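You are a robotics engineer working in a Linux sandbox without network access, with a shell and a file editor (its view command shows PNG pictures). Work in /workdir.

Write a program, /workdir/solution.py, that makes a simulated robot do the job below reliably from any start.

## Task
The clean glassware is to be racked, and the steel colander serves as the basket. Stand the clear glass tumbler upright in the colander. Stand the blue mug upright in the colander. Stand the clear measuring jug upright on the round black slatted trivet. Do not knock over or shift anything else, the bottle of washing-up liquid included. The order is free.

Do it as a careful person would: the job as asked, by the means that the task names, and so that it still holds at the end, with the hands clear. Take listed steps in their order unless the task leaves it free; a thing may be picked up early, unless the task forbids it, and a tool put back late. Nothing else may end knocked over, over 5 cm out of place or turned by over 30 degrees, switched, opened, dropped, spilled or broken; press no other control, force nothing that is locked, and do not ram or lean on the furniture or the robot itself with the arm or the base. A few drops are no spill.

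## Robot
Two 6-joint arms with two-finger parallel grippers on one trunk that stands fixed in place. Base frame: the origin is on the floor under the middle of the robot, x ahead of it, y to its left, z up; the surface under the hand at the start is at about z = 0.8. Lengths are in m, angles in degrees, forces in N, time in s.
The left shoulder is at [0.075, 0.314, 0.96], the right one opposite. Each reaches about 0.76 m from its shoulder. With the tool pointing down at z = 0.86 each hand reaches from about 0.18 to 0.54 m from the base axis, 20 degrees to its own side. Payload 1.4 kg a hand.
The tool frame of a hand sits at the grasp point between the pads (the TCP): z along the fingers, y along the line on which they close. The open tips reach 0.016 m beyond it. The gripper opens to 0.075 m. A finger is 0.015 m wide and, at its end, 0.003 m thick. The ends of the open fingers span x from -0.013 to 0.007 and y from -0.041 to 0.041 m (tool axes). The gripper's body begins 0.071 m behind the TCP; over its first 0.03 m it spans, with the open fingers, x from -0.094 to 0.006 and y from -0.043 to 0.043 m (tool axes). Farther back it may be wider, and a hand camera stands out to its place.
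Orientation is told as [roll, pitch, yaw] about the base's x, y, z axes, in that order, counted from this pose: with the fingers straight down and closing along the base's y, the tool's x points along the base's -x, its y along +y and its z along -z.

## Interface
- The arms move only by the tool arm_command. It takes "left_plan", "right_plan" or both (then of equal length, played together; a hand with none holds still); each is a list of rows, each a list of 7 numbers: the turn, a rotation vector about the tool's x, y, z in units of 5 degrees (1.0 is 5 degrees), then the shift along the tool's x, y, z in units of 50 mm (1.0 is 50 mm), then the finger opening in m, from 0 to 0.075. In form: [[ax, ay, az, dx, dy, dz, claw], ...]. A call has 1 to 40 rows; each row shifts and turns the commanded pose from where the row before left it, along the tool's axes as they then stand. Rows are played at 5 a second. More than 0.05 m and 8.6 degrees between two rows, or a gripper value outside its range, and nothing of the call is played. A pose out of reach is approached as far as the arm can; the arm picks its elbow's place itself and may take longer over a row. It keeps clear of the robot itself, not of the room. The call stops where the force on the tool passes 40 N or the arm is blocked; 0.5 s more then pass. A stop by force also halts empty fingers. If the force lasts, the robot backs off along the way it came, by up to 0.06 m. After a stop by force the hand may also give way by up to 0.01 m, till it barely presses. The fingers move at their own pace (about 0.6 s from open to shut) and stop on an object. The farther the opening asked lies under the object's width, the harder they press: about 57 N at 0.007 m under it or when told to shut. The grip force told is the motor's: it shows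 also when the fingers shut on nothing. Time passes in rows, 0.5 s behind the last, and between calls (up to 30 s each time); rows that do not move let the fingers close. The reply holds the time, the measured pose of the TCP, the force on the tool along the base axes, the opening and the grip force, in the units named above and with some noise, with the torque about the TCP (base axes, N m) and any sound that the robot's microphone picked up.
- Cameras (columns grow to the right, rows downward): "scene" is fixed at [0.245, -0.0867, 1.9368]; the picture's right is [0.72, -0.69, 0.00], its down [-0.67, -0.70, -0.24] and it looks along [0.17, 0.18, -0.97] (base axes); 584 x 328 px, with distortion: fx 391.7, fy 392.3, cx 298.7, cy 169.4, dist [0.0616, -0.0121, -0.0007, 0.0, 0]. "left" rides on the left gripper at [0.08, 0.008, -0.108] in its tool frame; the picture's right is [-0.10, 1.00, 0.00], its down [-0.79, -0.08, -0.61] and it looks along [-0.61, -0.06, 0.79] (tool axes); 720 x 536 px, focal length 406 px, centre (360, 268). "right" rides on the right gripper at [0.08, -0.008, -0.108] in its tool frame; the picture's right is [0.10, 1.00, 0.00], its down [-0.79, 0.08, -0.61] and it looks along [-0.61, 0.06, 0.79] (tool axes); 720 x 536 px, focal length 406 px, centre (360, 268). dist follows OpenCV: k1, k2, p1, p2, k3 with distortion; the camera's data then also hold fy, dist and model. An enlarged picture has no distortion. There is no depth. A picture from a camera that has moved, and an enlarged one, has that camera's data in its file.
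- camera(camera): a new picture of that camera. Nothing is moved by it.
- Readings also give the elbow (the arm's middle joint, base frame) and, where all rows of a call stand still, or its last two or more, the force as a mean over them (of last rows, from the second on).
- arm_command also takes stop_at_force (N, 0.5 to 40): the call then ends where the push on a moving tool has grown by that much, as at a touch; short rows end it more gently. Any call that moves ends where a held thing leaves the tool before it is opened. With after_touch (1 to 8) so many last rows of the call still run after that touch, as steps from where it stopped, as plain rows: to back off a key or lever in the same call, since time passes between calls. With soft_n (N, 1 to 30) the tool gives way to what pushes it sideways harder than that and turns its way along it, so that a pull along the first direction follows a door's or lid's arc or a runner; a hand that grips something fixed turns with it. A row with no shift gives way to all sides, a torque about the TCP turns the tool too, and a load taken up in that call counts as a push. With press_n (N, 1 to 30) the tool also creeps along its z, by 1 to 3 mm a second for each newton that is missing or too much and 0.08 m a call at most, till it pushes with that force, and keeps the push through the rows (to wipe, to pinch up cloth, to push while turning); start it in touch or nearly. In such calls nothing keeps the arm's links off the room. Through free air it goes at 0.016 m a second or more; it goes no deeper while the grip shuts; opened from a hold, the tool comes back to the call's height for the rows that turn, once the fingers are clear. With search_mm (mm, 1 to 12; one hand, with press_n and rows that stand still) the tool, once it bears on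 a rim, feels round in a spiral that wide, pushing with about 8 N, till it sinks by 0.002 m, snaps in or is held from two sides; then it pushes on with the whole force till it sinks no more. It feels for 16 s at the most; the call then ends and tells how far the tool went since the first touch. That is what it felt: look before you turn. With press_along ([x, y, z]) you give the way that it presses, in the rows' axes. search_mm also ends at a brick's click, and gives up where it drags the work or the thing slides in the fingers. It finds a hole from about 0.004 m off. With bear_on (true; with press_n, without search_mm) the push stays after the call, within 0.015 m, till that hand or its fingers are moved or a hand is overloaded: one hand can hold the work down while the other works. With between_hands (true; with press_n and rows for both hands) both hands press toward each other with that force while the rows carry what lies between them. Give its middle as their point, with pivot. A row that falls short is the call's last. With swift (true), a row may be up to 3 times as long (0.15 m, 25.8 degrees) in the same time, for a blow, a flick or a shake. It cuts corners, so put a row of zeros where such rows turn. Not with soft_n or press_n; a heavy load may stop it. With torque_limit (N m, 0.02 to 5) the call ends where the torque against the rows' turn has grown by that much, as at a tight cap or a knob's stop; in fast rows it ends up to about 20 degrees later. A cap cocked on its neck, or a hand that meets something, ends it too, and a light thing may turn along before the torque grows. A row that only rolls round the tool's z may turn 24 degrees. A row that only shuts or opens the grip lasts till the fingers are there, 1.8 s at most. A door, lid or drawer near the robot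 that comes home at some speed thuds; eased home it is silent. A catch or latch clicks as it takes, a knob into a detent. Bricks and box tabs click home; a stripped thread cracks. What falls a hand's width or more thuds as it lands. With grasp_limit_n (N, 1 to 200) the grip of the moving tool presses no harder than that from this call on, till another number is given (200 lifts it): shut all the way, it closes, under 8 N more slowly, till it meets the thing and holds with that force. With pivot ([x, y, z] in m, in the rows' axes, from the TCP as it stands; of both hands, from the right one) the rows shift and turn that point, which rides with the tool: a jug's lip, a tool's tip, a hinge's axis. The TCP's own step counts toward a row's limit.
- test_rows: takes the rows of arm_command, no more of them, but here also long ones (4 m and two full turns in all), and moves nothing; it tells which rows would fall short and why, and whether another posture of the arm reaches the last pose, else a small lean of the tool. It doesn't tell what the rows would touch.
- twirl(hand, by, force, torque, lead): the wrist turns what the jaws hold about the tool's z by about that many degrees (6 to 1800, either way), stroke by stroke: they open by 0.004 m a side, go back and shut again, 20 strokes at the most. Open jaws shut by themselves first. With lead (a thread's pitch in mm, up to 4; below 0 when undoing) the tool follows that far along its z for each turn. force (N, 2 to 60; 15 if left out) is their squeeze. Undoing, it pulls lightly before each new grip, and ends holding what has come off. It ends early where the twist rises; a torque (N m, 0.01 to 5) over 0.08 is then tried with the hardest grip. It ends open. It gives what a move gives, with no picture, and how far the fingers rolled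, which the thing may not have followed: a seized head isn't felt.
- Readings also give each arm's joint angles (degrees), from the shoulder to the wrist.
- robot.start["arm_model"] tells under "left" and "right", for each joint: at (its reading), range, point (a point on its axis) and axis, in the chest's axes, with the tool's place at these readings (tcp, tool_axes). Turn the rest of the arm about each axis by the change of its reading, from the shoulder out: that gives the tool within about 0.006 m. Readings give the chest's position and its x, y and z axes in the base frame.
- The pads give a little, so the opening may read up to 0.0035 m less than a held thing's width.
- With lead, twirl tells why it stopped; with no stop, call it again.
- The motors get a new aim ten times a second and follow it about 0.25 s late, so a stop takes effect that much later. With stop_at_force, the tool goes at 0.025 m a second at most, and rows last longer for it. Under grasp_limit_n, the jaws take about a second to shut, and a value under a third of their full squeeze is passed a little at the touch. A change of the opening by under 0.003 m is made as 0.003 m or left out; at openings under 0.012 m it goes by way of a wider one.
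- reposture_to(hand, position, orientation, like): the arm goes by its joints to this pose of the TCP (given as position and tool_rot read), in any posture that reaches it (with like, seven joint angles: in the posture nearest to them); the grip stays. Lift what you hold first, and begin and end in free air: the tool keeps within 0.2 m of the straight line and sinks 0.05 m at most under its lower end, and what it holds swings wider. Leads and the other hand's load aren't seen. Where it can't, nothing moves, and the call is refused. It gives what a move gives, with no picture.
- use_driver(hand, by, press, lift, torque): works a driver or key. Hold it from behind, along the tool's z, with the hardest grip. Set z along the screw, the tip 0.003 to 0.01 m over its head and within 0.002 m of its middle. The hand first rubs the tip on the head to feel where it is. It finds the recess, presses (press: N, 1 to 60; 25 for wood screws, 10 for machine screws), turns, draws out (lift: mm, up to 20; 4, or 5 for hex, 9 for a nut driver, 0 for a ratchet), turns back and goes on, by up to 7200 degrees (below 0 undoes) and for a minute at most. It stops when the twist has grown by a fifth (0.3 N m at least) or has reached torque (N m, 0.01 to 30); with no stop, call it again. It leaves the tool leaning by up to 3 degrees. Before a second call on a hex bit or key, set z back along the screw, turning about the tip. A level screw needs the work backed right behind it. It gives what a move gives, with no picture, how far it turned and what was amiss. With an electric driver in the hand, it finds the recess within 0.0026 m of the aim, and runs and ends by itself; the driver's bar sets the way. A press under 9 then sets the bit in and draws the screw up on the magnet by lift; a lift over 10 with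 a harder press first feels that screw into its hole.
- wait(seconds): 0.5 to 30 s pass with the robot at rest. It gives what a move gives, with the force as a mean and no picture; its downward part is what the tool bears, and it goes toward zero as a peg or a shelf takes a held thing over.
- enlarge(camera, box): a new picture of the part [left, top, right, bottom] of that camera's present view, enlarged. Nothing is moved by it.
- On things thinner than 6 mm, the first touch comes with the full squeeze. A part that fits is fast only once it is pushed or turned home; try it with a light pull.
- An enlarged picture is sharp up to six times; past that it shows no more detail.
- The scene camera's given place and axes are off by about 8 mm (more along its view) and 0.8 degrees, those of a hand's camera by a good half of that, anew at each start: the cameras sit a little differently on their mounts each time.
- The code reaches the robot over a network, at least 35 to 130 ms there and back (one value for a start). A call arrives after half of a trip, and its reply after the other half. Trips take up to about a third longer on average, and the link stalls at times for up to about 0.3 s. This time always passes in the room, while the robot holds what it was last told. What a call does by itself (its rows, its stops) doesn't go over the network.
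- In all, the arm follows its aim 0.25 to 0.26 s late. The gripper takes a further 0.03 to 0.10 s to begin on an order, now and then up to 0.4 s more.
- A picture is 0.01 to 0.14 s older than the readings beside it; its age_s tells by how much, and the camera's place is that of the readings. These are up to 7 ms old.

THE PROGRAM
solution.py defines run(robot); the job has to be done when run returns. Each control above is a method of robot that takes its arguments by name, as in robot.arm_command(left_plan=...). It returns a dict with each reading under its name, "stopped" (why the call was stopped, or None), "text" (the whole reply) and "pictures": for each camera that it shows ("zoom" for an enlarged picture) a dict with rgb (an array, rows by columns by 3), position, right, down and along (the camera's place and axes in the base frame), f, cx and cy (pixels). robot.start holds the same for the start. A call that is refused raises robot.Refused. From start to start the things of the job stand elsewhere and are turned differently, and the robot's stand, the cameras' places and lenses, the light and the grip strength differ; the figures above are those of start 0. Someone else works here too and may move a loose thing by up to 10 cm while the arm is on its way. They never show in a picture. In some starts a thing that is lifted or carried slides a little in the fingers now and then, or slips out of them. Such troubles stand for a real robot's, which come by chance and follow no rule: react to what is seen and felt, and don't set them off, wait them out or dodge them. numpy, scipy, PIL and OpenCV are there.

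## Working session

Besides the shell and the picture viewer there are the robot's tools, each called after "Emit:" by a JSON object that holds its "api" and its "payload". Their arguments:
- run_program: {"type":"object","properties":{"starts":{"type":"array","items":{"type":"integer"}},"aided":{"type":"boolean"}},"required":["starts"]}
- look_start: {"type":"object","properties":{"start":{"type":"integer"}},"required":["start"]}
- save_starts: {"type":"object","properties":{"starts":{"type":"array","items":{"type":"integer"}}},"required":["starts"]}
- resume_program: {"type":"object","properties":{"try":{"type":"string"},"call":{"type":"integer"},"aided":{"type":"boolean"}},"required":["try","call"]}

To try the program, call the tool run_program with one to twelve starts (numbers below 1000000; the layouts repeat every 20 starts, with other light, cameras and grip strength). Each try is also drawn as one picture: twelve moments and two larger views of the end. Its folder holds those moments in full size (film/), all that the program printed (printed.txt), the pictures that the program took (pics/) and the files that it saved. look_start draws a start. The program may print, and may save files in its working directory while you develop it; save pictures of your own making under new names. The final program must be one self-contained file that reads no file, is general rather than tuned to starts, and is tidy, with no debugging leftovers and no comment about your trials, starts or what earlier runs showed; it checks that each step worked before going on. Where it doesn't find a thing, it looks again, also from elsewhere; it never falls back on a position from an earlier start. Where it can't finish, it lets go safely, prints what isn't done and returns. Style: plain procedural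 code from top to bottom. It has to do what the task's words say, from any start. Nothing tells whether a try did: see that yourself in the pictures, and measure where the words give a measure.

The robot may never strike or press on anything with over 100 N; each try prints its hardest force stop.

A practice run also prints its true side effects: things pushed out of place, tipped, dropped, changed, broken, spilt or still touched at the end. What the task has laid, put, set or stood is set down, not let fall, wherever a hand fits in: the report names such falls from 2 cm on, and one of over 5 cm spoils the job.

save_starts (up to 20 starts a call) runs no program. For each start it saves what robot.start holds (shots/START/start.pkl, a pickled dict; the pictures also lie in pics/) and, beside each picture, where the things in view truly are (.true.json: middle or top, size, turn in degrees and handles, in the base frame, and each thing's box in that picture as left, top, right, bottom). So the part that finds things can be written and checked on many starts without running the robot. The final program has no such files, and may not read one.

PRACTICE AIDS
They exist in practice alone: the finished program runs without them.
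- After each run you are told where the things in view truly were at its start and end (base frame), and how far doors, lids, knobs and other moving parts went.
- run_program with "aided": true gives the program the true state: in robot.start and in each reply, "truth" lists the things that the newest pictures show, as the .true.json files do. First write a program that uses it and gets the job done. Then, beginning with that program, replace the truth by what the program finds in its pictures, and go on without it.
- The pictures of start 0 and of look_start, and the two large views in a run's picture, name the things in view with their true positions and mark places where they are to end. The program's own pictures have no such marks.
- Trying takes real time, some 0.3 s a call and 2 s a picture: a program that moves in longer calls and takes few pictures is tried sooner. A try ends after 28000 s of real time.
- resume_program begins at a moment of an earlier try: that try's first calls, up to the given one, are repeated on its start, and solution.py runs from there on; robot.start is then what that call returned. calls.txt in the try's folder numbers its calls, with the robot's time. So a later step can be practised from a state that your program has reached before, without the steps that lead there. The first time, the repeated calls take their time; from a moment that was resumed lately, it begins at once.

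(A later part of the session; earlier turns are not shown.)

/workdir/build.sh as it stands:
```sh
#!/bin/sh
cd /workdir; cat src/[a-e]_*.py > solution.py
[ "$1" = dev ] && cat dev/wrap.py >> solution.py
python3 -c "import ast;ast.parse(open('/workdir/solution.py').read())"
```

```bash
cd /workdir && cat src/c_arm.py src/d_find.py
```

```text
# ---------------------------------------------------------------- moving an arm

def outward(arm, place):
    return bearing(place - MOUNT[arm["hand"]])


def in_reach(arm, place, axes):
    """For each of several orientations, whether the joints allow it at this place."""
    across, along = axes[:, :, 0], axes[:, :, 2]
    wrist = place - CRANK * across - HAND * along - MOUNT[arm["hand"]]
    radius = np.hypot(wrist[:, 0], wrist[:, 1])
    out = wrist * [1, 1, 0] / radius[:, None]
    pitch = np.arctan2((along * out).sum(1), along[:, 2]) % (2 * np.pi)
    ahead, high = radius - SHOULDER - WRIST * np.sin(pitch), wrist[:, 2] - WRIST * np.cos(pitch)
    stretch = (ahead ** 2 + high ** 2 - UPPER_ARM ** 2 - FOREARM ** 2) / (2 * UPPER_ARM * FOREARM)
    elbow = np.arccos(np.clip(stretch, -1, 1))
    shoulder = np.arctan2(ahead, high) - np.arctan2(FOREARM * np.sin(elbow), UPPER_ARM + FOREARM * np.cos(elbow))
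    unrolled = np.cos(pitch)[:, None] * out - np.sin(pitch)[:, None] * UP
    roll = np.arccos(np.clip((unrolled * across).sum(1), -1, 1))
    elbow, nod, roll = np.degrees([elbow, pitch - shoulder - elbow, roll])
    return (elbow > 10) & (elbow < 159) & (abs(nod - FOREARM_BEND) < 85) & (roll < 114)


def lean_into_reach(arm, place, axes):
    """The least outward swing of the fingers that brings a pose into reach, and its axes."""
    leans = np.arange(0, 60, 0.5)
    leaned = turn(leans[:, None] * unit(outward(arm, place) - 90)) @ axes
    good = np.flatnonzero(in_reach(arm, place, leaned))
    return (leans[good[0]], leaned[good[0]]) if len(good) else (np.inf, None)


def awkwardness(arm, pose, obstacles):
    """A cost for a hand pose that is twisted, hard to reach or close to other things."""
    place, axes = pose
    balls = place + HAND_BALLS[:, :3] @ axes.T
    gap = 0.025
    for name, thing in obstacles.items():
        beside, above = apart(balls, thing["place"]) - GIRTH[name], balls[:, 2] - thing["place"][2]
        gap = min(gap, (np.maximum(beside, above) - HAND_BALLS[:, 3]).min())
    twist = abs(wrap(bearing(axes[:, 1]) - 90 - outward(arm, place)))
    return twist + 8 * lean_into_reach(arm, place, axes)[0] + 4000 * (0.025 - gap)


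def take_readings(arm, reply):
    hand = arm["hand"]
    arm["place"] = np.array(reply[hand + "_position"])
    arm["axes"] = tool_axes(reply[hand + "_tool_rot"])
    arm["width"] = reply[hand + "_width"]


def new_arm(robot, hand):
    """An arm's state. The skew turns true directions into those that its motors tell."""
    arm = {"hand": hand, "opening": 0.075, "skew": np.eye(3), "taken_from": None}
    take_readings(arm, robot.start)
    arm["aim"] = arm["place"], arm["axes"]
    return arm


def true_axes(arm):
    return arm["skew"].T @ arm["axes"]


def polar(arm, place, axes):
    """A pose as bearing, distance and height from the arm's foot, with roll, pitch and yaw."""
    roll, pitch, yaw = Rotation.from_matrix(axes @ FINGERS_DOWN).as_euler("xyz", degrees=True)
    out = outward(arm, place)
    return np.array([out, apart(place, MOUNT[arm["hand"]]), place[2], roll, pitch, out + wrap(yaw - out)])


def rows_to(arm, place, axes):
    """Rows that take the arm's aim straight to a pose."""
    start, frame = arm["aim"]
    spin = Rotation.from_matrix(frame.T @ axes).as_rotvec(degrees=True)
    count = int(max(np.linalg.norm(place - start) / 0.049, np.linalg.norm(spin) / 8.5)) + 1
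    shifts = [(frame @ turn(spin * i / count)).T @ (place - start) / count for i in range(count)]
    arm["aim"] = place, axes
    return [(spin / count / 5).tolist() + (shift / 0.05).tolist() + [arm["opening"]] for shift in shifts]


def go(robot, arm, way, step=0.04, opening=None):
    """Move through the poses of the way, at most one step a row, leaning where the reach asks for it."""
    if opening is not None:
        arm["opening"] = opening
    planned, rows = dict(arm), []
    for place, axes in way:
        first, last = polar(arm, *planned["aim"]), polar(arm, place, arm["skew"] @ axes)
        length = max(np.linalg.norm(place - planned["aim"][0]), 0.005 * np.linalg.norm((last - first)[3:]))
        for point in np.linspace(first, last, int(length / step) + 2)[1:]:
            between = at_height(MOUNT[arm["hand"]] + point[1] * unit(point[0]), point[2])
            leaned = lean_into_reach(arm, between, tool_axes(point[3:]))[1]
            if leaned is None:
                raise Setback("the way is out of reach")
            rows += rows_to(planned, between, leaned)
    rows.append([0, 0, 0, 0, 0, 0, arm["opening"]])
    for i in range(0, len(rows), 40):
        reply = robot.arm_command(**{arm["hand"] + "_plan": rows[i:i + 40]})
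        take_readings(arm, reply)
        if reply["stopped"] or "out of reach" in reply["text"]:
            arm["aim"] = arm["place"], arm["axes"]
            raise Setback(reply["stopped"] or "the arm fell short")
    arm["aim"] = planned["aim"]


def travel(robot, arm, pose, step=0.04, opening=None):
    """Go up, across above everything on the counter, and down to a pose."""
    way = [(at_height(pose[0], TRAVEL_HEIGHT), pose[1]), pose]
    if arm["place"][2] < TRAVEL_HEIGHT - 0.03:
        way.insert(0, (at_height(arm["place"], TRAVEL_HEIGHT - 0.02), true_axes(arm)))
    go(robot, arm, way, step, opening)


def park(robot, arm):
    """Take the hand to its own side, clear of the counter and of the scene camera's view."""
    heading = 70 if arm["hand"] == "left" else -70
    place = at_height(MOUNT[arm["hand"]] + 0.27 * unit(heading), TRAVEL_HEIGHT)
    travel(robot, arm, (place, facing(heading, 15)))


# ---------------------------------------------------------------- finding the things

def enlarged(robot, box):
    return with_edges(robot.enlarge(camera="scene", box=[int(edge) for edge in box])["pictures"]["zoom"])


def hand_view(robot, arm):
    return with_edges(robot.camera(camera=arm["hand"])["pictures"][arm["hand"]])


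def could_be(view, name, place, things):
    """Tell a thing from other round ones by its colours and by where it stands."""
    if min(apart(place, mount) for mount in MOUNT.values()) > (0.88 if name in ("jug", "trivet") else 0.7):
        return False
    if any(apart(place, things[other]["place"]) < RADIUS[other] + 0.02 for other in things if other != HOME.get(name)):
        return False
    red, green, blue = np.moveaxis(colours(view, place, RADIUS[name] * np.linspace(0.15, 0.85, 6)), -1, 0)
    if np.mean((green > 0.75 * red) & (green > 1.7 * blue + 8)) > 0.2:
        return False
    return name != "mug" or is_blue(colours(view, place, np.arange(0.036, 0.07, 0.003))).mean() > 0.035


def with_handle(view, name, thing, rise, lean):
    """Add the way that the handle points."""
    yaws = np.arange(-180.0, 180, 3)
    if name == "mug":
        rings = (0.05, -0.012), (0.057, -0.012), (0.066, -0.025), (0.07, -0.025), (0.072, -0.045)
        blue = sum(is_blue(colours(view, thing["place"], [radius], z, len(yaws)))[0] for radius, z in rings)
        return dict(thing, yaw=yaws[sum(np.roll(blue, k) for k in range(-2, 3)).argmax()])
    if name == "jug":
        strokes, edges = outline(name, handle=True), softened(view, thing["place"], 0.001)
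        axes = tipped_to(thing["axis"]) @ turn(yaws[:, None] * UP)
        yaw = yaws[support(view, edges, strokes, thing["place"][None], axes).argmax()]
        return dict(refine(view, strokes, dict(thing, yaw=yaw), rise, lean), score=thing["score"])
    return thing


def find(view, name, things, rise=0.0, lean=0.0):
    """Search a picture for a thing, on the counter or where it belongs. None if it isn't there."""
    strokes, fits = outline(name), []
    for place in likely_places(view, strokes, np.array([0.55, 0.08, COUNTER + HEIGHT[name]]), [0.36, 0.62, 0], 8):
        home = things.get(HOME.get(name))
        if home and apart(place, home["place"]) < RADIUS[HOME[name]]:
            ray = view["position"] - place
            place = place + ray * RAISED[name] / ray[2]
        if could_be(view, name, place, things):
            fits.append(refine(view, strokes, {"place": place, "axis": UP, "yaw": 0.0}, rise, lean))
    best = max(fits, key=lambda fit: fit["score"], default=None)
    return with_handle(view, name, best, rise, lean) if best and best["score"] > 0.55 else None


def survey(robot):
    """All things that the scene camera shows."""
    tiles = [enlarged(robot, [x, y, x + 200, y + 112]) for x in (0, 192, 384) for y in (0, 108, 216)]
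    view, things = stitch(tiles, (1752, 984)), {}
    for name in RADIUS:
        thing = find(view, name, things)
        if thing:
            things[name] = dict(thing, in_scene=True)
    return things


def search_by_hand(robot, arms, names, things):
    """Add the named things that are missing, looking over the counter with the hand cameras."""
    for arm in arms:
        for distance, heading in ((0.3, 25), (0.3, -5), (0.3, -35), (0.44, -25), (0.44, 15)):
            if all(name in things for name in names):
                break
            heading *= 1 if arm["hand"] == "left" else -1
            place = at_height(MOUNT[arm["hand"]] + distance * unit(heading), TRAVEL_HEIGHT + 0.02)
            travel(robot, arm, (place, facing(heading, 10)), opening=0.075)
            view = hand_view(robot, arm)
            for name in names:
                thing = None if name in things else find(view, name, things, 0.006, 2.0)
                if thing:
                    place = arm["place"] + tipped_to(thing["axis"]).T @ (thing["place"] - arm["place"])
                    things[name] = dict(thing, place=place, axis=UP, in_scene=False)
        if abs(outward(arm, arm["place"])) < 60:
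            park(robot, arm)


def moved_by(robot, name, thing):
    """How far the scene camera now shows a thing from where it was surveyed."""
    if not thing["in_scene"]:
        return np.zeros(3)
    scene = robot.camera(camera="scene")["pictures"]["scene"]
    middle = project(scene, thing["place"])
    half = (RADIUS[name] + 0.1) * scene["f"] / np.linalg.norm(thing["place"] - scene["position"])
    view = enlarged(robot, np.clip([middle - half, middle + half], 0, scene["rgb"].shape[1::-1]).ravel())
    now = match(view, name, thing, [0.12, 0.12, 0], 0.0)
    return now["place"] - thing["place"] if now["score"] > 0.45 else np.zeros(3)


def sight(view, arm, name, thing, spread):
    """A thing as a hand camera shows it near where it is expected, with the arm's skew taken out."""
    skew, hand = arm["skew"], arm["place"]
    expected = dict(thing, place=hand + skew @ (thing["place"] - hand), axis=skew @ thing["axis"])
    seen = match(view, name, expected, spread, 2.0)
    return dict(seen, place=hand + skew.T @ (seen["place"] - hand), axis=skew.T @ seen["axis"])


def look_at(view, arm, name, thing, spread=(0.04, 0.04, 0.025)):
    """Sight a thing that stands level, and learn from it how skew the hand is."""
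    seen = sight(view, arm, name, thing, spread)
    if seen["score"] < 0.3 or slant(arm["skew"] @ seen["axis"]) > 14:
        raise Setback(f"the {name} isn't where it was seen before")
    level = tipped_to(seen["axis"])
    arm["skew"] = tipped_to(arm["skew"] @ seen["axis"])
    return dict(seen, place=arm["place"] + level.T @ (seen["place"] - arm["place"]), axis=UP)
```

```bash
cd /workdir && cat src/e_job.py; cat dev/wrap.py; cat dev/x1.py
```

```text
# ---------------------------------------------------------------- taking and setting down

def rim_grip(name, place, heading, side, tilt):
    """The pose that pinches a vessel's wall, on the hand's left (side 1) or right (side -1)."""
    return place + side * (RADIUS[name] - 0.001) * unit(heading + 90) - RIM_DEPTH * UP, facing(heading, tilt)


def handle_grip(place, heading, tilt):
    """The pose that holds the bar of the jug's handle."""
    return place - 0.089 * unit(heading) - 0.048 * UP, facing(heading, tilt)


def close_at(robot, arm, pose, widths):
    """Move the open fingers in, shut them, and check that they hold something that wide."""
    go(robot, arm, [pose], 0.015)
    if np.linalg.norm(arm["place"] - pose[0]) > 0.018:
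        raise Setback("the fingers met something on their way in")
    opening = arm["opening"]
    go(robot, arm, [], opening=0.0)
    if not widths[0] < arm["width"] < widths[1]:
        go(robot, arm, [], opening=opening)
        raise Setback("the fingers got no proper hold")
    arm["taken_from"] = arm["place"], true_axes(arm)


def take_by_rim(robot, arm, name, thing, grip):
    """Pinch a vessel's wall after two close looks. Returns the vessel as last seen."""
    place, axes = rim_grip(name, thing["place"], *grip)
    travel(robot, arm, (place + 0.095 * UP - 0.035 * unit(grip[0]), axes), opening=0.04)
    thing = look_at(hand_view(robot, arm), arm, name, thing)
    place, axes = rim_grip(name, thing["place"], *grip)
    go(robot, arm, [(place + 0.058 * UP, axes)], 0.025)
    thing = look_at(hand_view(robot, arm), arm, name, thing, (0.025, 0.025, 0.01))
    place, axes = rim_grip(name, thing["place"], *grip)
    if apart(place, arm["place"]) > 0.008:
        go(robot, arm, [(place + 0.058 * UP, axes)], 0.025)
    close_at(robot, arm, (place, axes), (0.001, 0.016))
    return thing


def in_tool(arm, thing):
    """A held thing's place and axis in the tool's frame."""
    return true_axes(arm).T @ (thing["place"] - arm["place"]), true_axes(arm).T @ thing["axis"]


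def check_hold(view, arm, name, hold):
    """See how a pinched vessel sits in the fingers now."""
    if arm["width"] < 0.001:
        raise Setback(f"the {name} has slipped out")
    expected = {"place": arm["place"] + true_axes(arm) @ hold[0], "axis": true_axes(arm) @ hold[1], "yaw": 0.0}
    seen = sight(view, arm, name, dict(expected, place=expected["place"] - 0.012 * UP), (0.017, 0.017, 0.025))
    return in_tool(arm, seen if seen["score"] > 0.3 else expected)


def upright_at(name, foot, hold, axes):
    """The hand pose, near the given axes, that stands the held vessel upright on the given spot."""
    axes = tipped_to(axes @ hold[1]).T @ axes
    return foot + HEIGHT[name] * UP - axes @ hold[0], axes


def set_down(robot, arm, pose, early=0.03):
    """Lower the held thing till it rests, no more than so early; the soft arm then stops following."""
    place, axes = pose
    go(robot, arm, [(place + 0.05 * UP, axes)], 0.02)
    aim = at_height(place + np.clip(place - arm["place"], -0.008, 0.008), place[2] + 0.035)
    axes = arm["skew"].T @ arm["aim"][1] @ true_axes(arm).T @ axes
    heights = []
    for drop in np.arange(0, 0.095, 0.008):
        go(robot, arm, [(aim - drop * UP, axes)], 0.01)
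        heights.append(arm["place"][2])
        if len(heights) > 2 and heights[-3] - heights[-1] < 0.006 and heights[-1] > aim[2] - drop + 0.008:
            if heights[-1] > place[2] + early:
                raise Setback("the held thing came down on something too high")
            return
    raise Setback("the held thing found nothing to stand on")


def let_go(robot, arm, away=np.zeros(3)):
    """Stop pressing, open, and draw the fingers up and away."""
    place, axes = arm["place"], true_axes(arm)
    go(robot, arm, [(place, axes)], 0.01)
    arm["taken_from"] = None
    go(robot, arm, [], opening=0.03 if arm["width"] < 0.016 else 0.06)
    go(robot, arm, [(place + 0.075 * UP + away, axes)], 0.02)


def put_back(robot, arm):
    """After a setback: stand whatever is still held where it was taken from."""
    pose, arm["taken_from"] = arm["taken_from"], None
    if pose is not None and arm["width"] > 0.001:
        travel(robot, arm, (pose[0] + 0.08 * UP, pose[1]), 0.025)
        set_down(robot, arm, pose, np.inf)
        let_go(robot, arm)


# ---------------------------------------------------------------- the jug

def turn_jug(robot, arm, jug, others):
    """Lift the jug a little by its wall and stand it back with the handle toward the arm."""
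    out = outward(arm, jug["place"])
    plans = []
    for twist, side, tilt, askew in product(range(-110, 111, 10), (1, -1), (10, 20, 30), (-15, 0, 15, 30, 45)):
        heading, by = out + twist, wrap(out + askew + 180 - jug["yaw"])
        if 40 < abs(wrap(heading + 90 * side - jug["yaw"])) < 130 and abs(twist + by) < 111:
            costs = [awkwardness(arm, rim_grip("jug", jug["place"] + 0.01 * UP, heading + part * by, side, tilt), others)
                     for part in (0, 0.5, 1)]
            plans.append((max(costs) + 0.7 * abs(askew - 10) + 0.3 * tilt, heading, side, tilt, by))
    _, heading, side, tilt, by = min(plans)
    place = take_by_rim(robot, arm, "jug", jug, (heading, side, tilt))["place"]
    lifted = pivot = place + 0.08 * UP
    if "colander" in others:
        colander = others["colander"]["place"]
        pivot = lifted + max(0, 0.28 - apart(jug["place"], colander)) * unit(bearing(jug["place"] - colander))
    go(robot, arm, [rim_grip("jug", lifted, heading, side, tilt)], 0.015)
    arc = [rim_grip("jug", pivot, heading + part * by, side, tilt) for part in np.linspace(0, 1, int(abs(by) / 7) + 2)]
    go(robot, arm, arc + [rim_grip("jug", lifted, heading + by, side, tilt)])
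    set_down(robot, arm, rim_grip("jug", place, heading + by, side, tilt), 0.05)
    let_go(robot, arm)


def rack_jug(robot, arm, things):
    """Carry the jug to the trivet by its handle, or first turn it so that the handle can be taken."""
    jug, trivet = things["jug"], things["trivet"]
    others = {name: thing for name, thing in things.items() if name != "jug"}
    goal = trivet["place"] + HEIGHT["jug"] * UP
    _, heading, tilt = min((awkwardness(arm, handle_grip(goal + 0.01 * UP, heading, tilt), others) + 2 * tilt, heading, tilt)
                           for heading in outward(arm, goal) + np.arange(-10, 36, 5) for tilt in range(40, 59, 3))
    if awkwardness(arm, handle_grip(jug["place"], jug["yaw"] + 180, tilt), others) > 85:
        turn_jug(robot, arm, jug, others)
        return

    above = jug["place"] + 0.09 * unit(jug["yaw"]) + 0.075 * UP
    travel(robot, arm, (above, facing(jug["yaw"] + 180, 20)), opening=0.065)
    seen = look_at(hand_view(robot, arm), arm, "jug", jug)
    place, axes = handle_grip(seen["place"], seen["yaw"] + 180, tilt)
    back = 0.03 * unit(seen["yaw"])
    go(robot, arm, [(place + back + 0.08 * UP, axes), (place + back + 0.03 * UP, axes)])
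    if np.linalg.norm(moved_by(robot, "jug", jug)) > 0.008:
        raise Setback("the jug has been moved")
    close_at(robot, arm, (place, axes), (0.014, 0.03))
    go(robot, arm, [(at_height(place, TRAVEL_HEIGHT), axes)], 0.015)

    # The hand's and the scene camera's views of the jug differ about as their views of the trivet do.
    place, axes = handle_grip(goal + seen["place"] - jug["place"], heading, tilt)
    short = 0.025 * unit(heading)
    go(robot, arm, [(at_height(place - short, TRAVEL_HEIGHT - 0.02), axes)], 0.025)
    place = place + moved_by(robot, "trivet", trivet)
    go(robot, arm, [(place - short / 2 + 0.1 * UP, axes)], 0.025)
    set_down(robot, arm, (place, axes), 0.055)
    let_go(robot, arm, -0.04 * unit(heading))


# ---------------------------------------------------------------- the mug and the tumbler

def handle_in_way(yaw, free_side):
    """A cost for a mug's handle that points at the tumbler's spot or at the colander's near wall."""
    return 3 * max(0, abs(abs(wrap(yaw - free_side)) - 105) - 20)


def look_into_colander(robot, arm, things):
    """The colander and what stands in it, as the hand camera shows them."""
    colander = things["colander"]
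    out = outward(arm, colander["place"])
    travel(robot, arm, (colander["place"] - 0.1 * unit(out) + 0.1 * UP, facing(out, 20)), opening=0.075)
    view = hand_view(robot, arm)
    seen = {"colander": look_at(view, arm, "colander", colander)}
    offset = seen["colander"]["place"] - colander["place"]
    for name in ("mug", "tumbler"):
        if is_racked(name, things):
            expected = dict(things[name], place=things[name]["place"] + offset)
            seen[name] = sight(view, arm, name, expected, (0.012, 0.012, 0.012))
    return seen


def rack_cup(robot, arm, name, things):
    """Stand the mug or the tumbler in the colander.

    Its flat floor takes only one of them: the first goes to the floor's edge, and the second
    close beside it, where the bowl's slope and the first one hold it upright.
    """
    thing = things[name]
    others = {other: things[other] for other in things if other != name}
    inside = look_into_colander(robot, arm, things)
    skew, floor = arm["skew"], inside["colander"]["place"] - COLANDER_DEPTH * UP
    partner = "mug" if name == "tumbler" else "tumbler"
    out = outward(arm, floor)
    free_side = out + 135
    if partner in inside:
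        free_side = bearing(floor + 0.004 * unit(free_side) - inside[partner]["place"])
        foot = at_height(inside[partner]["place"] + 0.079 * unit(free_side), floor[2] + 0.03)
    else:
        foot = floor - 0.023 * unit(free_side)

    plans = []
    for side in (1, -1):
        takes = [(awkwardness(arm, rim_grip(name, thing["place"], heading, side, RIM_TILT), others), heading)
                 for heading in outward(arm, thing["place"]) + np.arange(-80, 81, 10)
                 if name != "mug" or abs(wrap(heading + 90 * side - thing["yaw"])) > 55]
        puts = [(awkwardness(arm, rim_grip(name, foot + HEIGHT[name] * UP, heading, side, RIM_TILT), {}), heading)
                for heading in out + np.arange(-70, 71, 10)
                if partner not in inside or abs(wrap(heading + 90 * side - free_side)) < 80]
        for (take_cost, take), (put_cost, put) in product(takes, puts):
            in_way = handle_in_way(thing["yaw"] + put - take, free_side) if name == "mug" else 0
            plans.append((take_cost + 2 * put_cost + in_way, side, take, put))
    _, side, take, put = min(plans)

    hold = in_tool(arm, take_by_rim(robot, arm, name, thing, (take, side, RIM_TILT)))
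    go(robot, arm, [(at_height(arm["place"], TRAVEL_HEIGHT), facing(take, RIM_TILT))], 0.015)
    hold = check_hold(hand_view(robot, arm), arm, name, hold)
    arm["skew"] = skew
    place, axes = upright_at(name, foot, hold, facing(put, RIM_TILT))
    go(robot, arm, [(at_height(place, TRAVEL_HEIGHT), axes)], 0.025)
    shift = moved_by(robot, "colander", things["colander"])
    foot = foot + shift
    go(robot, arm, [upright_at(name, at_height(foot, floor[2] + 0.135), hold, facing(put, RIM_TILT))], 0.02)
    view = hand_view(robot, arm)
    hold = check_hold(view, arm, name, hold)
    if partner in inside:
        expected = dict(inside[partner], place=inside[partner]["place"] + shift)
        seen = sight(view, arm, partner, expected, (0.013, 0.013, 0.013))
        if seen["score"] > 0.5:
            foot = foot + seen["place"] - expected["place"]
    set_down(robot, arm, upright_at(name, foot, hold, facing(put, RIM_TILT)))
    let_go(robot, arm)


# ---------------------------------------------------------------- the job

def is_racked(name, things):
    if name not in things or HOME[name] not in things:
        return False
    return apart(things[name]["place"], things[HOME[name]]["place"]) < (0.04 if name == "jug" else 0.09)


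def run(robot):
    arms = [new_arm(robot, hand) for hand in MOUNT]
    for arm in arms:
        park(robot, arm)
    things = survey(robot)
    for name, home in HOME.items():
        for _ in range(TRIES):
            search_by_hand(robot, arms, (home, name), things)
            if is_racked(name, things) or name not in things or home not in things:
                break
            arm = min(arms, key=lambda arm: sum(apart(MOUNT[arm["hand"]], things[n]["place"]) for n in (name, home)))
            try:
                if name == "jug":
                    rack_jug(robot, arm, things)
                else:
                    rack_cup(robot, arm, name, things)
            except (Setback, robot.Refused) as setback:
                print(f"{name}: {setback}")
                put_back(robot, arm)
            park(robot, arm)
            things = survey(robot)
    for name, home in HOME.items():
        if not is_racked(name, things):
            print(f"Not done: the {name} is not seen standing at the {home}.")


# ================================================================ development wrapper
import pickle, sys, time, copy, traceback
LOG, TR, OUT = [], {}, []
np.set_printoptions(precision=3, suppress=True, linewidth=200)
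def say(*a): OUT.append(' '.join(str(x) for x in a))
def tname(n): return 'measuring jug' if n == 'jug' else n
def tplace(n):
    t = TR.get(tname(n))
    if not t: return np.full(3, np.nan)
    return np.array(t['centre']) - {'mug': 0.019, 'jug': 0.0145}.get(n, 0) * unit(t['yaw']) + HEIGHT[n] / 2 * UP
def tline():
    return ' '.join(f"{n[:3]}{tplace(n)}t{TR[tname(n)]['tilt']}" for n in CUR if tname(n) in TR)
CUR = []
class Spy:
    def __init__(s, robot):
        s.r = robot; s.Refused = robot.Refused; s.start = robot.start; s.n = 0; s.note('start', {}, robot.start)
    def note(s, name, k, r):
        TR.update({t['name']: t for t in r.get('truth', [])})
        keep = dict(r); keep['pictures'] = {c: dict(p, rgb=cv2.imencode('.png', p['rgb'], [cv2.IMWRITE_PNG_COMPRESSION, 1])[1]) for c, p in r.get('pictures', {}).items()}
        LOG.append((name, keep))
    def __getattr__(s, name):
        def call(**k):
            r = getattr(s.r, name)(**k); s.n += 1; s.note(name, k, r)
            if name == 'arm_command':
                h = 'left' if 'left_plan' in k else 'right'
                f = sys._getframe(1)
                while f.f_code.co_name in ('go', 'travel', 'play'): f = f.f_back
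                g = sys._getframe(1).f_locals.get('planned', {}).get('aim', [np.zeros(3)])[0]
                say(f"{s.n} t{r['time_s']:.0f} {f.f_code.co_name} {h[0]}{len(k[h+'_plan'])}", np.array(r[h + '_position']), 'e', np.round((r[h + '_position'] - g) * 1000).astype(int), np.round(r[h + '_tool_rot']).astype(int), 'F', np.round(r[h + '_force']).astype(int), 'w', r[h + '_width'], tline(), r['stopped'] or '', *[f'{a}: {b}' for a, b in r.items() if 'sound' in a or 'hear' in a or 'reach' in a])
            return r
        return call
def spy(fn, text):
    f = globals()[fn]
    def g(*a, **k):
        before = copy.deepcopy([x for x in a if not isinstance(x, Spy) and not (isinstance(x, dict) and 'rgb' in x)])
        r = f(*a, **k); LOG.append(('fn ' + fn, {'args': before, 'out': copy.deepcopy(r)})); say('   ', fn, text(a, r)); return r
    globals()[fn] = g
def fit_text(n, r): return f"{n} {r['place']} err {np.round((r['place'] - tplace(n)) * 1000)} slant {slant(r['axis']):.1f}@{bearing(r['axis']):.0f} yaw {r['yaw']:.0f} s {r['score']:.2f}"
spy('sight', lambda a, r: fit_text(a[2], r))
spy('look_at', lambda a, r: fit_text(a[2], r) + f" skew {slant(a[1]['skew'][:, 2]):.1f}@{bearing(a[1]['skew'][:, 2]):.0f}")
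spy('survey', lambda a, r: ' | '.join(f"{n[:3]} {t['place']} {t['score']:.2f}" + (f" y{t['yaw']:.0f}" if n in ('mug', 'jug') else '') for n, t in r.items()))
spy('moved_by', lambda a, r: f"{a[1]} {r}")
spy('match', lambda a, r: f"{a[1]} {r['score']:.2f}")
_cup, _jug, _run = rack_cup, rack_jug, run
def rack_cup(robot, arm, name, *a):
    CUR[:] = [name] + (['mug'] if name != 'mug' else []) + ['colander']; say('== rack', name); return _cup(robot, arm, name, *a)
def rack_jug(*a):
    CUR[:] = ['jug', 'trivet']; say('== rack jug'); return _jug(*a)
_print = print
def print(*a): say('!!', *a); _print(*a)
def run(robot):
    s = Spy(robot)
    try:
        _run(s)
    except BaseException:
        say(traceback.format_exc()); raise
    finally:
        if TR:
            CUR[:] = HOME
            print('END', ' '.join(f"{n} off {apart(tplace(n), tplace(HOME[n])):.3f} z {tplace(n)[2]-HEIGHT[n]:.3f} tilt {TR[tname(n)]['tilt']};" for n in HOME if tname(n) in TR), f"m-t {apart(tplace('mug'), tplace('tumbler')):.3f}")
        open('trace.txt', 'w').write('\n'.join(OUT) + '\n')
        pickle.dump(LOG, open('log.pkl', 'wb'))

def _run(robot):
    global RIM_DEPTH
    rng = np.random.default_rng()
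    arm = new_arm(robot, 'left')
    for name in ('tumbler', 'mug', 'tumbler'):
        CUR[:] = [name]
        RIM_DEPTH = rng.choice([0.04, 0.048, 0.055]); tilt = rng.choice([18, 26, 34])
        things = {n: dict(place=tplace(n), axis=UP, yaw=TR[n]['yaw']) for n in ('tumbler', 'mug', 'colander')}
        thing = things.pop(name)
        if TR[name]['tilt'] > 20: continue
        _, h, side = min((awkwardness(arm, rim_grip(name, thing["place"], h, side, tilt), things), h, side) for side in (1, -1)
                 for h in outward(arm, thing["place"]) + np.arange(-80, 81, 10) if name != "mug" or abs(wrap(h + 90 * side - thing["yaw"])) > 55)
        try:
            place, axes = rim_grip(name, thing["place"], h, side, tilt)
            travel(robot, arm, (at_height(place, 0.945), axes), opening=0.03)
            thing = look_at(hand_view(robot, arm), arm, name, dict(thing, place=tplace(name)))
            place, axes = rim_grip(name, thing["place"], h, side, tilt)
            go(robot, arm, [(at_height(place, thing['place'][2] + 0.03), axes)], 0.025)
            thing = look_at(hand_view(robot, arm), arm, name, dict(thing, place=tplace(name)))
            place, axes = rim_grip(name, thing["place"], h, side, tilt)
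            close_at(robot, arm, (place, axes), (0.001, 0.024))
            go(robot, arm, [(at_height(place, TRAVEL_HEIGHT - 0.02), axes)], 0.015)
            hand_view(robot, arm)
            go(robot, arm, [(at_height(place, TRAVEL_HEIGHT - 0.02) - [0, 0.15, 0], axes), (at_height(place, TRAVEL_HEIGHT - 0.02), axes)], 0.025)
            go(robot, arm, [(place + 0.05 * UP, axes)], 0.02)
            go(robot, arm, [(place + (0.05 - (tplace(name)[2] - HEIGHT[name] - COUNTER) - 0.01) * UP, axes)], 0.015)
            let_go(robot, arm)
        except Setback as e:
            print(name, str(e)[:60])
            go(robot, arm, [(arm['place'] + 0.08 * UP, true_axes(arm))], opening=0.03)
    TR.clear()
```

```bash
cd /workdir && ./build.sh && ls runs | tail -30 && cat dev/holds.py && cat runs/011_*1/trace.txt 2>/dev/null | head -5
```

```text
009_start21
009_start22
009_start24
009_start25
009_start26
009_start27
009_start29
009_start31
009_start32
009_start33
009_start36
009_start38
010_start0
010_start11
010_start15
010_start18
010_start2
010_start7
011_start0
011_start1
011_start12
011_start15
011_start18
011_start19
011_start2
011_start3
011_start4
011_start5
011_start7
011_start9
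import sys,glob,pickle
exec(open('/workdir/src/a_head.py').read())
np.set_printoptions(precision=0,suppress=True,linewidth=250)
def tplace(T,n):
    t=T['measuring jug' if n=='jug' else n]
    return np.array(t['centre'])-{'mug':0.019,'jug':0.0145}.get(n,0)*unit(t['yaw'])+HEIGHT[n]/2*UP,t['tilt']
for d in sys.argv[1:]:
    T={}; held=None
    for tag,r in pickle.load(open(d+'/log.pkl','rb')):
        T.update({t['name']:t for t in r.get('truth',[])})
        if tag not in('arm_command','mv'): continue
        hs=[h for h in MOUNT if r[h+'_width']<0.024]
        if not hs:
            if held: print(line); held=None
            continue
        h=hs[0]; p=np.array(r[h+'_position']); R=tool_axes(r[h+'_tool_rot'])
        if not held:
            held=min((n for n in HOME if ('measuring jug' if n=='jug' else n) in T),key=lambda n:apart(tplace(T,n)[0],p)); q,t=tplace(T,held)
            R0=turn(-UP*r[h+'_tool_rot'][2])@R; last=R0@R.T@(q-HEIGHT[held]/2*UP-p); w=r[h+'_width']
            line=f"{d[5:]} {held} depth {(q-p)[2]*1000:.0f} w {w*1000:.1f} F {r[h+'_grip_force']} t{t} {last*1000}"
        q,t=tplace(T,held); now=R0@R.T@(q-HEIGHT[held]/2*UP-p)
        if np.linalg.norm(now-last)>0.004 or abs(w-r[h+'_width'])>0.001:
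            line+=f" -> z{p[2]:.3f} d{(now-last)*1000} w {r[h+'_width']*1000:.1f} F{r[h+'_grip_force']:.0f} t{t}"; last=now; w=r[h+'_width']
        if r[h+'_width']<0.001: print(line); held=None; break
1 t5 _run l21 [0.462 0.383 0.95 ] e [2 0 5] [  1 -34 -70] F [1 1 2] w 0.0304 tum[0.411 0.334 0.892]t0 
    match tumbler 0.79
    sight tumbler [0.413 0.322 0.883] err [ 9.  4. -9.] slant 5.7@172 yaw 95 s 0.79
    look_at tumbler [0.406 0.323 0.887] err [ 2.  5. -5.] slant 0.0@0 yaw 95 s 0.79 skew 5.7@172
3 t7 _run l4 [0.441 0.338 0.914] e [-1  2 -3] [  6 -36 -72] F [4 1 1] w 0.0304 tum[0.404 0.318 0.892]t0 
```

```bash
cd /workdir && grep -v '^    ' runs/011_start1/trace.txt | cut -c1-220; echo; grep -v '^    ' runs/011_start18/trace.txt | cut -c1-220 | sed -n 10,30p
```

```text
1 t5 _run l21 [0.462 0.383 0.95 ] e [2 0 5] [  1 -34 -70] F [1 1 2] w 0.0304 tum[0.411 0.334 0.892]t0 
3 t7 _run l4 [0.441 0.338 0.914] e [-1  2 -3] [  6 -36 -72] F [4 1 1] w 0.0304 tum[0.404 0.318 0.892]t0 
5 t9 close_at l7 [0.445 0.329 0.851] e [ 2  0 13] [  6 -37 -73] F [-2  0  5] w 0.0304 tum[0.405 0.319 0.892]t1 
6 t10 close_at l1 [0.443 0.328 0.851] e [ 0 -1 13] [  5 -37 -72] F [-3  1  6] w 0.0112 tum[0.411 0.321 0.893]t2 
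7 t14 _run l16 [0.442 0.33  1.046] e [-1  1 -4] [  5 -35 -72] F [-5 -1 -7] w 0.0112 tum[0.407 0.323 1.087]t2 
9 t18 _run l14 [0.442 0.33  1.045] e [-1  1 -5] [  5 -34 -72] F [-4 -2 -5] w 0.0112 tum[0.408 0.322 1.087]t1 
10 t20 _run l10 [0.44  0.331 0.887] e [-2  2 -1] [  6 -34 -72] F [ 1 -1 -1] w 0.0112 tum[0.408 0.323 0.929]t1 
11 t22 _run l5 [0.441 0.331 0.85 ] e [-1  2  9] [  6 -35 -72] F [2 1 6] w 0.0112 tum[0.409 0.324 0.892]t1 
12 t23 let_go l2 [0.442 0.331 0.851] e [ 0 -1  1] [  6 -35 -72] F [2 2 1] w 0.0112 tum[0.409 0.324 0.892]t1 
13 t24 let_go l1 [0.442 0.331 0.851] e [ 0 -1  1] [  6 -35 -72] F [3 0 1] w 0.0303 tum[0.408 0.324 0.892]t0 
14 t25 let_go l5 [0.441 0.331 0.92 ] e [-1  0 -5] [  5 -35 -72] F [ 0  0 -3] w 0.0303 tum[0.408 0.324 0.892]t0 
15 t30 _run l21 [0.316 0.393 0.949] e [0 0 4] [ -2 -31  18] F [-1 -1  1] w 0.0303 mug[0.306 0.427 0.894]t0 
17 t32 _run l3 [0.318 0.402 0.938] e [0 0 3] [  3 -29  16] F [-1  0  2] w 0.0303 mug[0.306 0.427 0.894]t0 
19 t34 close_at l6 [0.318 0.401 0.868] e [0 0 4] [  3 -29  16] F [-1  1  2] w 0.0303 mug[0.306 0.427 0.894]t0 
20 t35 close_at l1 [0.318 0.401 0.868] e [ 0 -1  3] [  3 -29  16] F [0 1 2] w 0.0095 mug[0.308 0.426 0.898]t4 
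21 t39 _run l14 [0.313 0.398 1.044] e [-4 -3 -6] [  2 -27  16] F [-1 -3 -7] w 0.0095 mug[0.301 0.422 1.075]t4 
23 t42 _run l13 [0.312 0.397 1.044] e [-6 -4 -6] [  2 -26  16] F [ 0 -1 -3] w 0.0095 mug[0.3   0.421 1.076]t4 
24 t44 _run l8 [0.311 0.398 0.911] e [-6 -3 -3] [  2 -27  16] F [ 0 -1  0] w 0.0095 mug[0.301 0.422 0.943]t4 
25 t46 _run l5 [0.311 0.398 0.867] e [-6 -3 10] [  2 -27  16] F [0 0 2] w 0.0095 mug[0.302 0.422 0.898]t4 stopped in row 5 (left hand): the force on the tool passed its limit at 40 N (the readings are from after the stop
!! mug stopped in row 5 (left hand): the force on the tool passed i
26 t47 _run l3 [0.309 0.397 0.944] e [-2  0 -3] [  2 -27  16] F [ 0  0 -2] w 0.0304 mug[0.299 0.424 0.894]t0 
27 t50 _run l11 [0.399 0.363 0.947] e [0 2 2] [  3 -21  13] F [1 0 2] w 0.0304 tum[0.408 0.324 0.892]t0 
29 t51 _run l2 [0.398 0.365 0.921] e [-1  0 -3] [  0 -23  14] F [4 0 0] w 0.0304 tum[0.408 0.324 0.892]t0 
31 t54 close_at l7 [0.4   0.368 0.852] e [3 0 7] [  0 -23  14] F [ 0 -1  3] w 0.0304 tum[0.412 0.328 0.894]t4 
32 t55 close_at l1 [0.401 0.368 0.852] e [4 0 7] [  0 -23  14] F [-1  0  3] w 0.0111 tum[0.413 0.331 0.896]t7 
33 t58 _run l15 [0.392 0.368 1.044] e [-5  0 -6] [  1 -21  14] F [-4 -2 -6] w 0.0111 tum[0.402 0.331 1.087]t8 
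35 t62 _run l13 [0.394 0.369 1.042] e [-3  1 -8] [  2 -20  14] F [ 1 -1 -2] w 0.0111 tum[0.404 0.332 1.084]t8 
36 t64 _run l9 [0.39  0.369 0.893] e [-7  1 -1] [  2 -21  14] F [ 1  0 -1] w 0.0111 tum[0.403 0.332 0.936]t7 
37 t66 _run l5 [0.391 0.369 0.852] e [-5  1 11] [  2 -21  14] F [-1 -1  9] w 0.0111 tum[0.404 0.332 0.896]t7 
38 t67 let_go l3 [0.391 0.369 0.853] e [0 0 1] [  2 -21  14] F [0 0 3] w 0.0111 tum[0.404 0.332 0.896]t7 
39 t68 let_go l1 [0.391 0.369 0.853] e [0 0 1] [  2 -21  14] F [-1 -1  2] w 0.0301 tum[0.403 0.331 0.894]t3 
40 t69 let_go l5 [0.389 0.369 0.921] e [-3 -1 -5] [  2 -21  14] F [ 0 -1 -3] w 0.0301 tum[0.401 0.33  0.892]t0 

13 t23 let_go l1 [0.516 0.382 0.858] e [1 0 1] [  3 -26   4] F [-1  0  0] w 0.0304 tum[0.521 0.346 0.892]t0 
14 t25 let_go l5 [0.515 0.381 0.924] e [ 0  0 -9] [  3 -24   4] F [ 0 -1 -2] w 0.0304 tum[0.521 0.346 0.892]t0 
15 t28 _run l16 [0.527 0.179 0.945] e [2 2 0] [  0 -32 -58] F [ 5 -1  1] w 0.0304 mug[0.495 0.158 0.894]t0 
17 t30 _run l2 [0.526 0.185 0.925] e [ 1 -1  0] [  1 -32 -58] F [ 7 -1  1] w 0.0304 mug[0.495 0.158 0.894]t0 
19 t32 close_at l7 [0.533 0.183 0.854] e [ 7 -5 14] [  2 -35 -59] F [ 0 -1  4] w 0.0304 mug[0.495 0.162 0.895]t4 
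20 t34 close_at l1 [0.531 0.182 0.852] e [ 5 -6 12] [  1 -35 -59] F [ 1 -2  5] w 0.0115 mug[0.497 0.164 0.896]t7 
21 t38 _run l16 [0.525 0.189 1.043] e [-1  1 -7] [  0 -32 -58] F [ 2  0 -1] w 0.0115 mug[0.492 0.172 1.088]t5 
23 t41 _run l13 [0.531 0.084 1.05 ] e [   6 -104    0] [  3 -36 -60] F [0 0 0] w 0.0 mug[ 0.471 -0.032  0.91 ]t89 stopped in row 8 (left hand): the held thing left the tool; the commanded pose is now the measured one hea
!! mug stopped in row 8 (left hand): the held thing left the tool; 
24 t42 _run l4 [0.533 0.083 1.123] e [ 2 -1 -7] [ 13 -46 -66] F [-1  0 -1] w 0.0301 mug[ 0.471 -0.032  0.91 ]t89 
25 t46 _run l15 [0.525 0.307 0.945] e [ 1 -1  0] [  1 -34   4] F [4 0 1] w 0.0301 tum[0.521 0.346 0.892]t0 
27 t48 _run l3 [0.521 0.309 0.923] e [0 0 4] [  2 -34   4] F [1 0 1] w 0.0301 tum[0.521 0.346 0.892]t0 
29 t50 close_at l6 [0.523 0.308 0.863] e [ 7  2 12] [  2 -36   4] F [0 1 2] w 0.0301 tum[0.52  0.345 0.892]t0 
30 t51 close_at l1 [0.523 0.31  0.863] e [ 7  3 12] [  3 -36   4] F [-2  0  4] w 0.008 tum[0.514 0.345 0.893]t1 
31 t55 _run l15 [0.51  0.307 1.042] e [-6  1 -8] [  3 -32   4] F [-6  0 -5] w 0.007 tum[0.505 0.343 1.069]t2 
33 t58 _run l13 [0.511 0.306 1.035] e [ -5  -1 -15] [  3 -30   4] F [ 6 -1  0] w 0.007 tum[0.505 0.34  1.061]t1 
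34 t61 _run l9 [0.508 0.305 0.895] e [-8 -1 -5] [  2 -31   4] F [-2  0 -1] w 0.007 tum[0.502 0.339 0.922]t2 
35 t62 _run l4 [0.509 0.305 0.866] e [-8 -1  5] [  2 -32   4] F [ 3 -1  6] w 0.007 tum[0.502 0.339 0.893]t2 
36 t63 let_go l3 [0.508 0.305 0.866] e [-1  0  0] [  2 -32   5] F [2 0 1] w 0.007 tum[0.502 0.339 0.893]t2 
37 t64 let_go l1 [0.508 0.305 0.866] e [-1  0  0] [  2 -32   5] F [-1 -1  0] w 0.0297 tum[0.504 0.34  0.892]t0 
38 t66 let_go l5 [0.508 0.305 0.933] e [-1  0 -7] [  2 -31   4] F [-1 -1 -2] w 0.0297 tum[0.504 0.34  0.892]t0 
```

```bash
cd /workdir && for d in runs/011_*; do grep -B9 '!! .*met some' $d/trace.txt | grep -v 'match\|sight' | cut -c1-200 | sed "s|^|${d##*start} |"; done
```

```text
12 1 t4 _run l14 [0.522 0.233 0.942] e [ 1  0 -3] [  0 -33  15] F [ 4 -1  1] w 0.03 tum[0.511 0.269 0.892]t0 
12     look_at tumbler [0.506 0.266 0.899] err [-5. -3.  7.] slant 0.0@0 yaw -119 s 0.75 skew 2.6@179
12 3 t6 _run l2 [0.516 0.231 0.925] e [ 0  1 -4] [ -1 -36  16] F [ 6 -1  2] w 0.03 tum[0.511 0.269 0.892]t0 
12     look_at tumbler [0.505 0.264 0.899] err [-6. -5.  7.] slant 0.0@0 yaw -126 s 0.77 skew 2.5@-171
12 5 t8 close_at l7 [0.523 0.23  0.868] e [ 8  2 17] [ -1 -39  17] F [-1  1  3] w 0.03 tum[0.511 0.269 0.892]t0 
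12 !! tumbler the fingers met something on their way in
19 1 t4 _run l17 [0.55  0.279 0.946] e [1 2 1] [  0 -26  -7] F [4 0 2] w 0.0306 tum[0.535 0.298 0.892]t0 
19     look_at tumbler [0.541 0.297 0.9  ] err [ 7. -7.  8.] slant 0.0@0 yaw 71 s 0.76 skew 1.6@159
19 3 t6 _run l4 [0.545 0.333 0.924] e [-1 -2 -5] [ -1 -26  -6] F [8 0 1] w 0.0306 tum[0.531 0.325 0.892]t0 
19     look_at tumbler [0.536 0.328 0.9  ] err [5. 3. 8.] slant 0.0@0 yaw 68 s 0.82 skew 0.9@154
19 5 t9 close_at l7 [0.548 0.359 0.879] e [ 8 -6 20] [ -1 -29  -7] F [ 2 -1  6] w 0.0298 tum[0.54  0.338 0.9  ]t17 
19 !! tumbler the fingers met something on their way in
2 1 t4 _run l16 [0.457 0.402 0.946] e [ 1 -1  1] [  0 -18  19] F [4 1 2] w 0.0304 tum[0.526 0.38  0.892]t0 
2     look_at tumbler [0.514 0.382 0.899] err [-18.   1.   7.] slant 0.0@0 yaw 155 s 0.86 skew 1.6@-128
2 3 t6 _run l4 [0.501 0.415 0.931] e [-1 -3  2] [  1 -20  19] F [-1  0  0] w 0.0304 tum[0.544 0.384 0.892]t0 
2     look_at tumbler [0.535 0.385 0.899] err [-9.  1.  7.] slant 0.0@0 yaw 154 s 0.97 skew 1.7@-133
2 5 t8 close_at l7 [0.51  0.418 0.906] e [-12  -3  56] [  0 -20  19] F [-7 -3 21] w 0.0303 tum[0.544 0.384 0.892]t0 
2 !! tumbler the fingers met something on their way in
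3 29 t50 _run l14 [0.541 0.222 0.948] e [ 2 -1  3] [  1 -33  24] F [ 3 -2  2] w 0.0303 tum[0.523 0.257 0.892]t0 
3     look_at tumbler [0.523 0.252 0.892] err [ 0. -5.  0.] slant 0.0@0 yaw 114 s 0.76 skew 3.1@-80
3 31 t53 _run l2 [0.538 0.217 0.923] e [-1 -1  1] [  4 -34  22] F [ 3 -1  2] w 0.0303 tum[0.523 0.257 0.892]t0 
3     look_at tumbler [0.523 0.253 0.893] err [-0. -4.  1.] slant 0.0@0 yaw 125 s 0.81 skew 2.2@-78
3 33 t55 close_at l7 [0.546 0.218 0.858] e [ 8 -1 20] [  1 -37  24] F [ 0 -1  5] w 0.0303 tum[0.523 0.256 0.892]t0 
3 !! tumbler the fingers met something on their way in
7 29 t51 _run l14 [0.534 0.416 0.939] e [ 0  1 -6] [  4 -34  45] F [6 1 1] w 0.0299 tum[0.506 0.441 0.892]t0 
7     look_at tumbler [0.502 0.437 0.889] err [-4. -4. -3.] slant 0.0@0 yaw 123 s 0.71 skew 4.8@-90
7 31 t52 _run l3 [0.529 0.412 0.911] e [ 0  0 -7] [  5 -36  45] F [6 2 1] w 0.0299 tum[0.506 0.441 0.892]t0 
7     look_at tumbler [0.502 0.438 0.89 ] err [-4. -3. -2.] slant 0.0@0 yaw 136 s 0.74 skew 3.1@-82
7 33 t55 close_at l7 [0.541 0.418 0.86 ] e [11  5 24] [  2 -39  47] F [0 0 5] w 0.0299 tum[0.507 0.44  0.893]t2 
7 !! tumbler the fingers met something on their way in
```

```bash
cd /workdir && ls runs/011_start18 runs/010_start15; cat runs/010_start15/printed.txt; for f in runs/011_start18/*.txt; do echo $f; done; python3 dev/holds.py runs/011_* runs/010_* | grep -- '->' | cut -c1-260
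```

```text
runs/010_start15:
calls.txt
film
film.png
log.pkl
pics
printed.txt
solution.py
trace.txt

runs/011_start18:
calls.txt
film
film.png
log.pkl
pics
printed.txt
solution.py
trace.txt
tumbler: stopped in row 9 (left hand): the held thing left the tool; the commanded pose is now the measured one
tumbler: the fingers got no proper hold
tumbler: the tumbler isn't where it was seen before
tumbler: the tumbler isn't where it was seen before
tumbler: the tumbler isn't where it was seen before
tumbler: the tumbler isn't where it was seen before
Not done: the tumbler is not seen standing at the colander.
END jug off 0.028 z 0.818 tilt 0; mug off 0.027 z 0.824 tilt 4; tumbler off 0.336 z 0.792 tilt 87; m-t 0.357
runs/011_start18/calls.txt
runs/011_start18/printed.txt
runs/011_start18/trace.txt
011_start0 tumbler depth 39 w 9.6 F 57.1 t3 [ 5. 37. -7.] -> z1.040 d[ -3.   5. -32.] w 5.2 F57 t8 -> z1.031 d[-3. -3. -4.] w 4.9 F57 t3 -> z0.887 d[ 2. -1.  4.] w 4.9 F57 t3
011_start0 mug depth 25 w 7.5 F 56.9 t4 [ -0.  36. -23.] -> z1.042 d[ -0.  -1. -40.] w 3.8 F56 t5
011_start0 tumbler depth 32 w 8.4 F 57.1 t5 [  4.  40. -14.] -> z1.035 d[-3. -2. -3.] w 8.4 F57 t3 -> z0.894 d[ 2. -1.  3.] w 8.4 F57 t5
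011_start12 tumbler depth 32 w 8.5 F 51.9 t3 [  3.  39. -14.] -> z0.899 d[-1. -1. -4.] w 8.0 F52 t4
011_start18 tumbler depth 40 w 8.8 F 59.9 t3 [  1. -35.  -6.] -> z1.040 d[ 3.  1. -5.] w 7.3 F60 t2
011_start18 mug depth 44 w 11.5 F 60.2 t7 [ -2. -38.  -3.] -> z1.050 d[  64.  -79. -182.] w 0.0 F43 t89
011_start19 tumbler depth 38 w 8.6 F 55.2 t4 [ -2. -38.  -8.] -> z1.048 d[-3.  0. -6.] w 8.4 F55 t5 -> z0.886 d[5. 1. 2.] w 7.4 F55 t4
011_start2 mug depth 36 w 9.9 F 55.2 t2 [  9.  34. -12.] -> z1.040 d[-4.  0. -4.] w 7.5 F55 t5
011_start2 tumbler depth 37 w 8.5 F 55.2 t3 [ -1. -36.  -9.] -> z0.950 d[ -0.  10. -95.] w 0.0 F43 t0
011_start5 tumbler depth 45 w 12.0 F 55.4 t6 [  4. -35.  -1.] -> z1.040 d[-2.  1. -4.] w 12.0 F55 t4 -> z0.887 d[1. 2. 4.] w 12.0 F55 t6
010_start0 jug depth 21 w 5.2 F 56.7 t0 [  6. -57. -52.] -> z0.994 d[4. 2. 0.] w 4.9 F57 t3
010_start0 jug depth 49 w 20.0 F 57.8 t0 [ 86.   6. -23.] -> z1.063 d[-3.  1. -3.] w 20.0 F57 t4
010_start0 mug depth 13 w 6.7 F 57.1 t2 [ -0.  36. -35.] -> z1.061 d[-4.  9. -3.] w 6.7 F57 t3
010_start0 tumbler depth 12 w 4.9 F 56.7 t1 [  3. -37. -34.] -> z1.055 d[-1.  6. -3.] w 4.9 F56 t4
010_start11 jug depth 21 w 4.4 F 54.4 t0 [  8.  54. -52.] -> z0.992 d[-6.  6.  5.] w 4.4 F54 t2
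010_start11 jug depth 45 w 21.2 F 53.7 t0 [ 90.  17. -28.] -> z1.037 d[ 3.  3. 22.] w 21.2 F54 t6 -> z0.993 d[ -7.  -0. -24.] w 21.2 F54 t1 -> z0.951 d[ 1. -0.  5.] w 21.2 F54 t1
010_start11 mug depth 8 w 5.6 F 54.0 t2 [  1. -40. -40.] -> z0.935 d[0. 5. 0.] w 5.6 F54 t3
010_start11 tumbler depth 9 w 4.8 F 54.1 t1 [  3. -41. -37.] -> z1.057 d[ 0.  6. -5.] w 4.8 F54 t3 -> z0.971 d[-0. -4.  0.] w 4.8 F54 t1
010_start15 jug depth 49 w 21.4 F 52.0 t0 [ 94.  -9. -23.] -> z1.034 d[-1. -2. -6.] w 21.4 F53 t0 -> z0.946 d[ 3. -0.  3.] w 21.4 F51 t4
010_start15 mug depth 21 w 6.8 F 52.1 t1 [ -0. -35. -26.] -> z1.059 d[10. -2. -8.] w 6.5 F52 t14 -> z0.952 d[-0. -0. -5.] w 6.2 F52 t1
010_start15 tumbler depth 26 w 6.2 F 51.6 t2 [ -0. -38. -20.] -> z0.993 d[   3.  114. -135.] w 0.0 F40 t87
010_start18 jug depth 13 w 5.3 F 60.4 t0 [  4.  57. -60.] -> z1.002 d[ 0. -7. -5.] w 4.9 F60 t3
010_start18 jug depth 44 w 21.3 F 60.5 t0 [ 96.   2. -28.] -> z1.059 d[ -9.  -1. -37.] w 21.7 F60 t17 -> z1.037 d[-11.   0. -19.] w 21.7 F60 t16 -> z1.008 d[ 2. -1.  8.] w 21.7 F60 t17
010_start18 mug depth 20 w 6.3 F 60.3 t3 [  4. -39. -27.] -> z1.057 d[ 1.  1. -6.] w 6.3 F60 t15 -> z0.946 d[ 0. -1.  4.] w 6.3 F60 t1
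010_start18 tumbler depth 20 w 5.6 F 59.5 t0 [  3. -38. -26.] -> z1.065 d[ 1.  4. -1.] w 5.6 F60 t3 -> z1.052 d[ 0. -2. -6.] w 4.9 F60 t12
010_start2 jug depth 25 w 4.8 F 54.9 t0 [  3. -54. -47.] -> z0.988 d[-2. -2.  8.] w 4.2 F56 t6
010_start2 jug depth 51 w 21.3 F 54.9 t0 [ 89.  -7. -22.] -> z1.062 d[ -9.   5. -32.] w 21.8 F55 t7 -> z1.029 d[20.  2. 54.] w 21.8 F55 t5 -> z0.998 d[-21.   5. -49.] w 21.8 F54 t2 -> z0.950 d[ -7.   2. -12.] w 21.8 F55 t2 -> z0.941 d[ 8. -2.  8.] w 21.8 F55 t
010_start2 mug depth 17 w 6.2 F 55.5 t2 [ -1. -36. -30.] -> z0.960 d[ 0. -0. -5.] w 6.1 F55 t4
010_start2 tumbler depth 17 w 5.2 F 55.6 t2 [  2. -37. -29.] -> z1.065 d[-0.  2. -6.] w 4.7 F55 t0
010_start7 jug depth 42 w 21.5 F 54.6 t0 [ 94.   9. -30.] -> z1.040 d[ 5. -0.  1.] w 21.5 F55 t4
010_start7 mug depth 21 w 7.0 F 54.8 t2 [  6. -38. -27.] -> z1.061 d[-5.  1. -2.] w 7.0 F54 t3
010_start7 tumbler depth 18 w 6.1 F 55.0 t1 [  5. -37. -28.] -> z1.055 d[-4.  3. -1.] w 6.1 F55 t4
```

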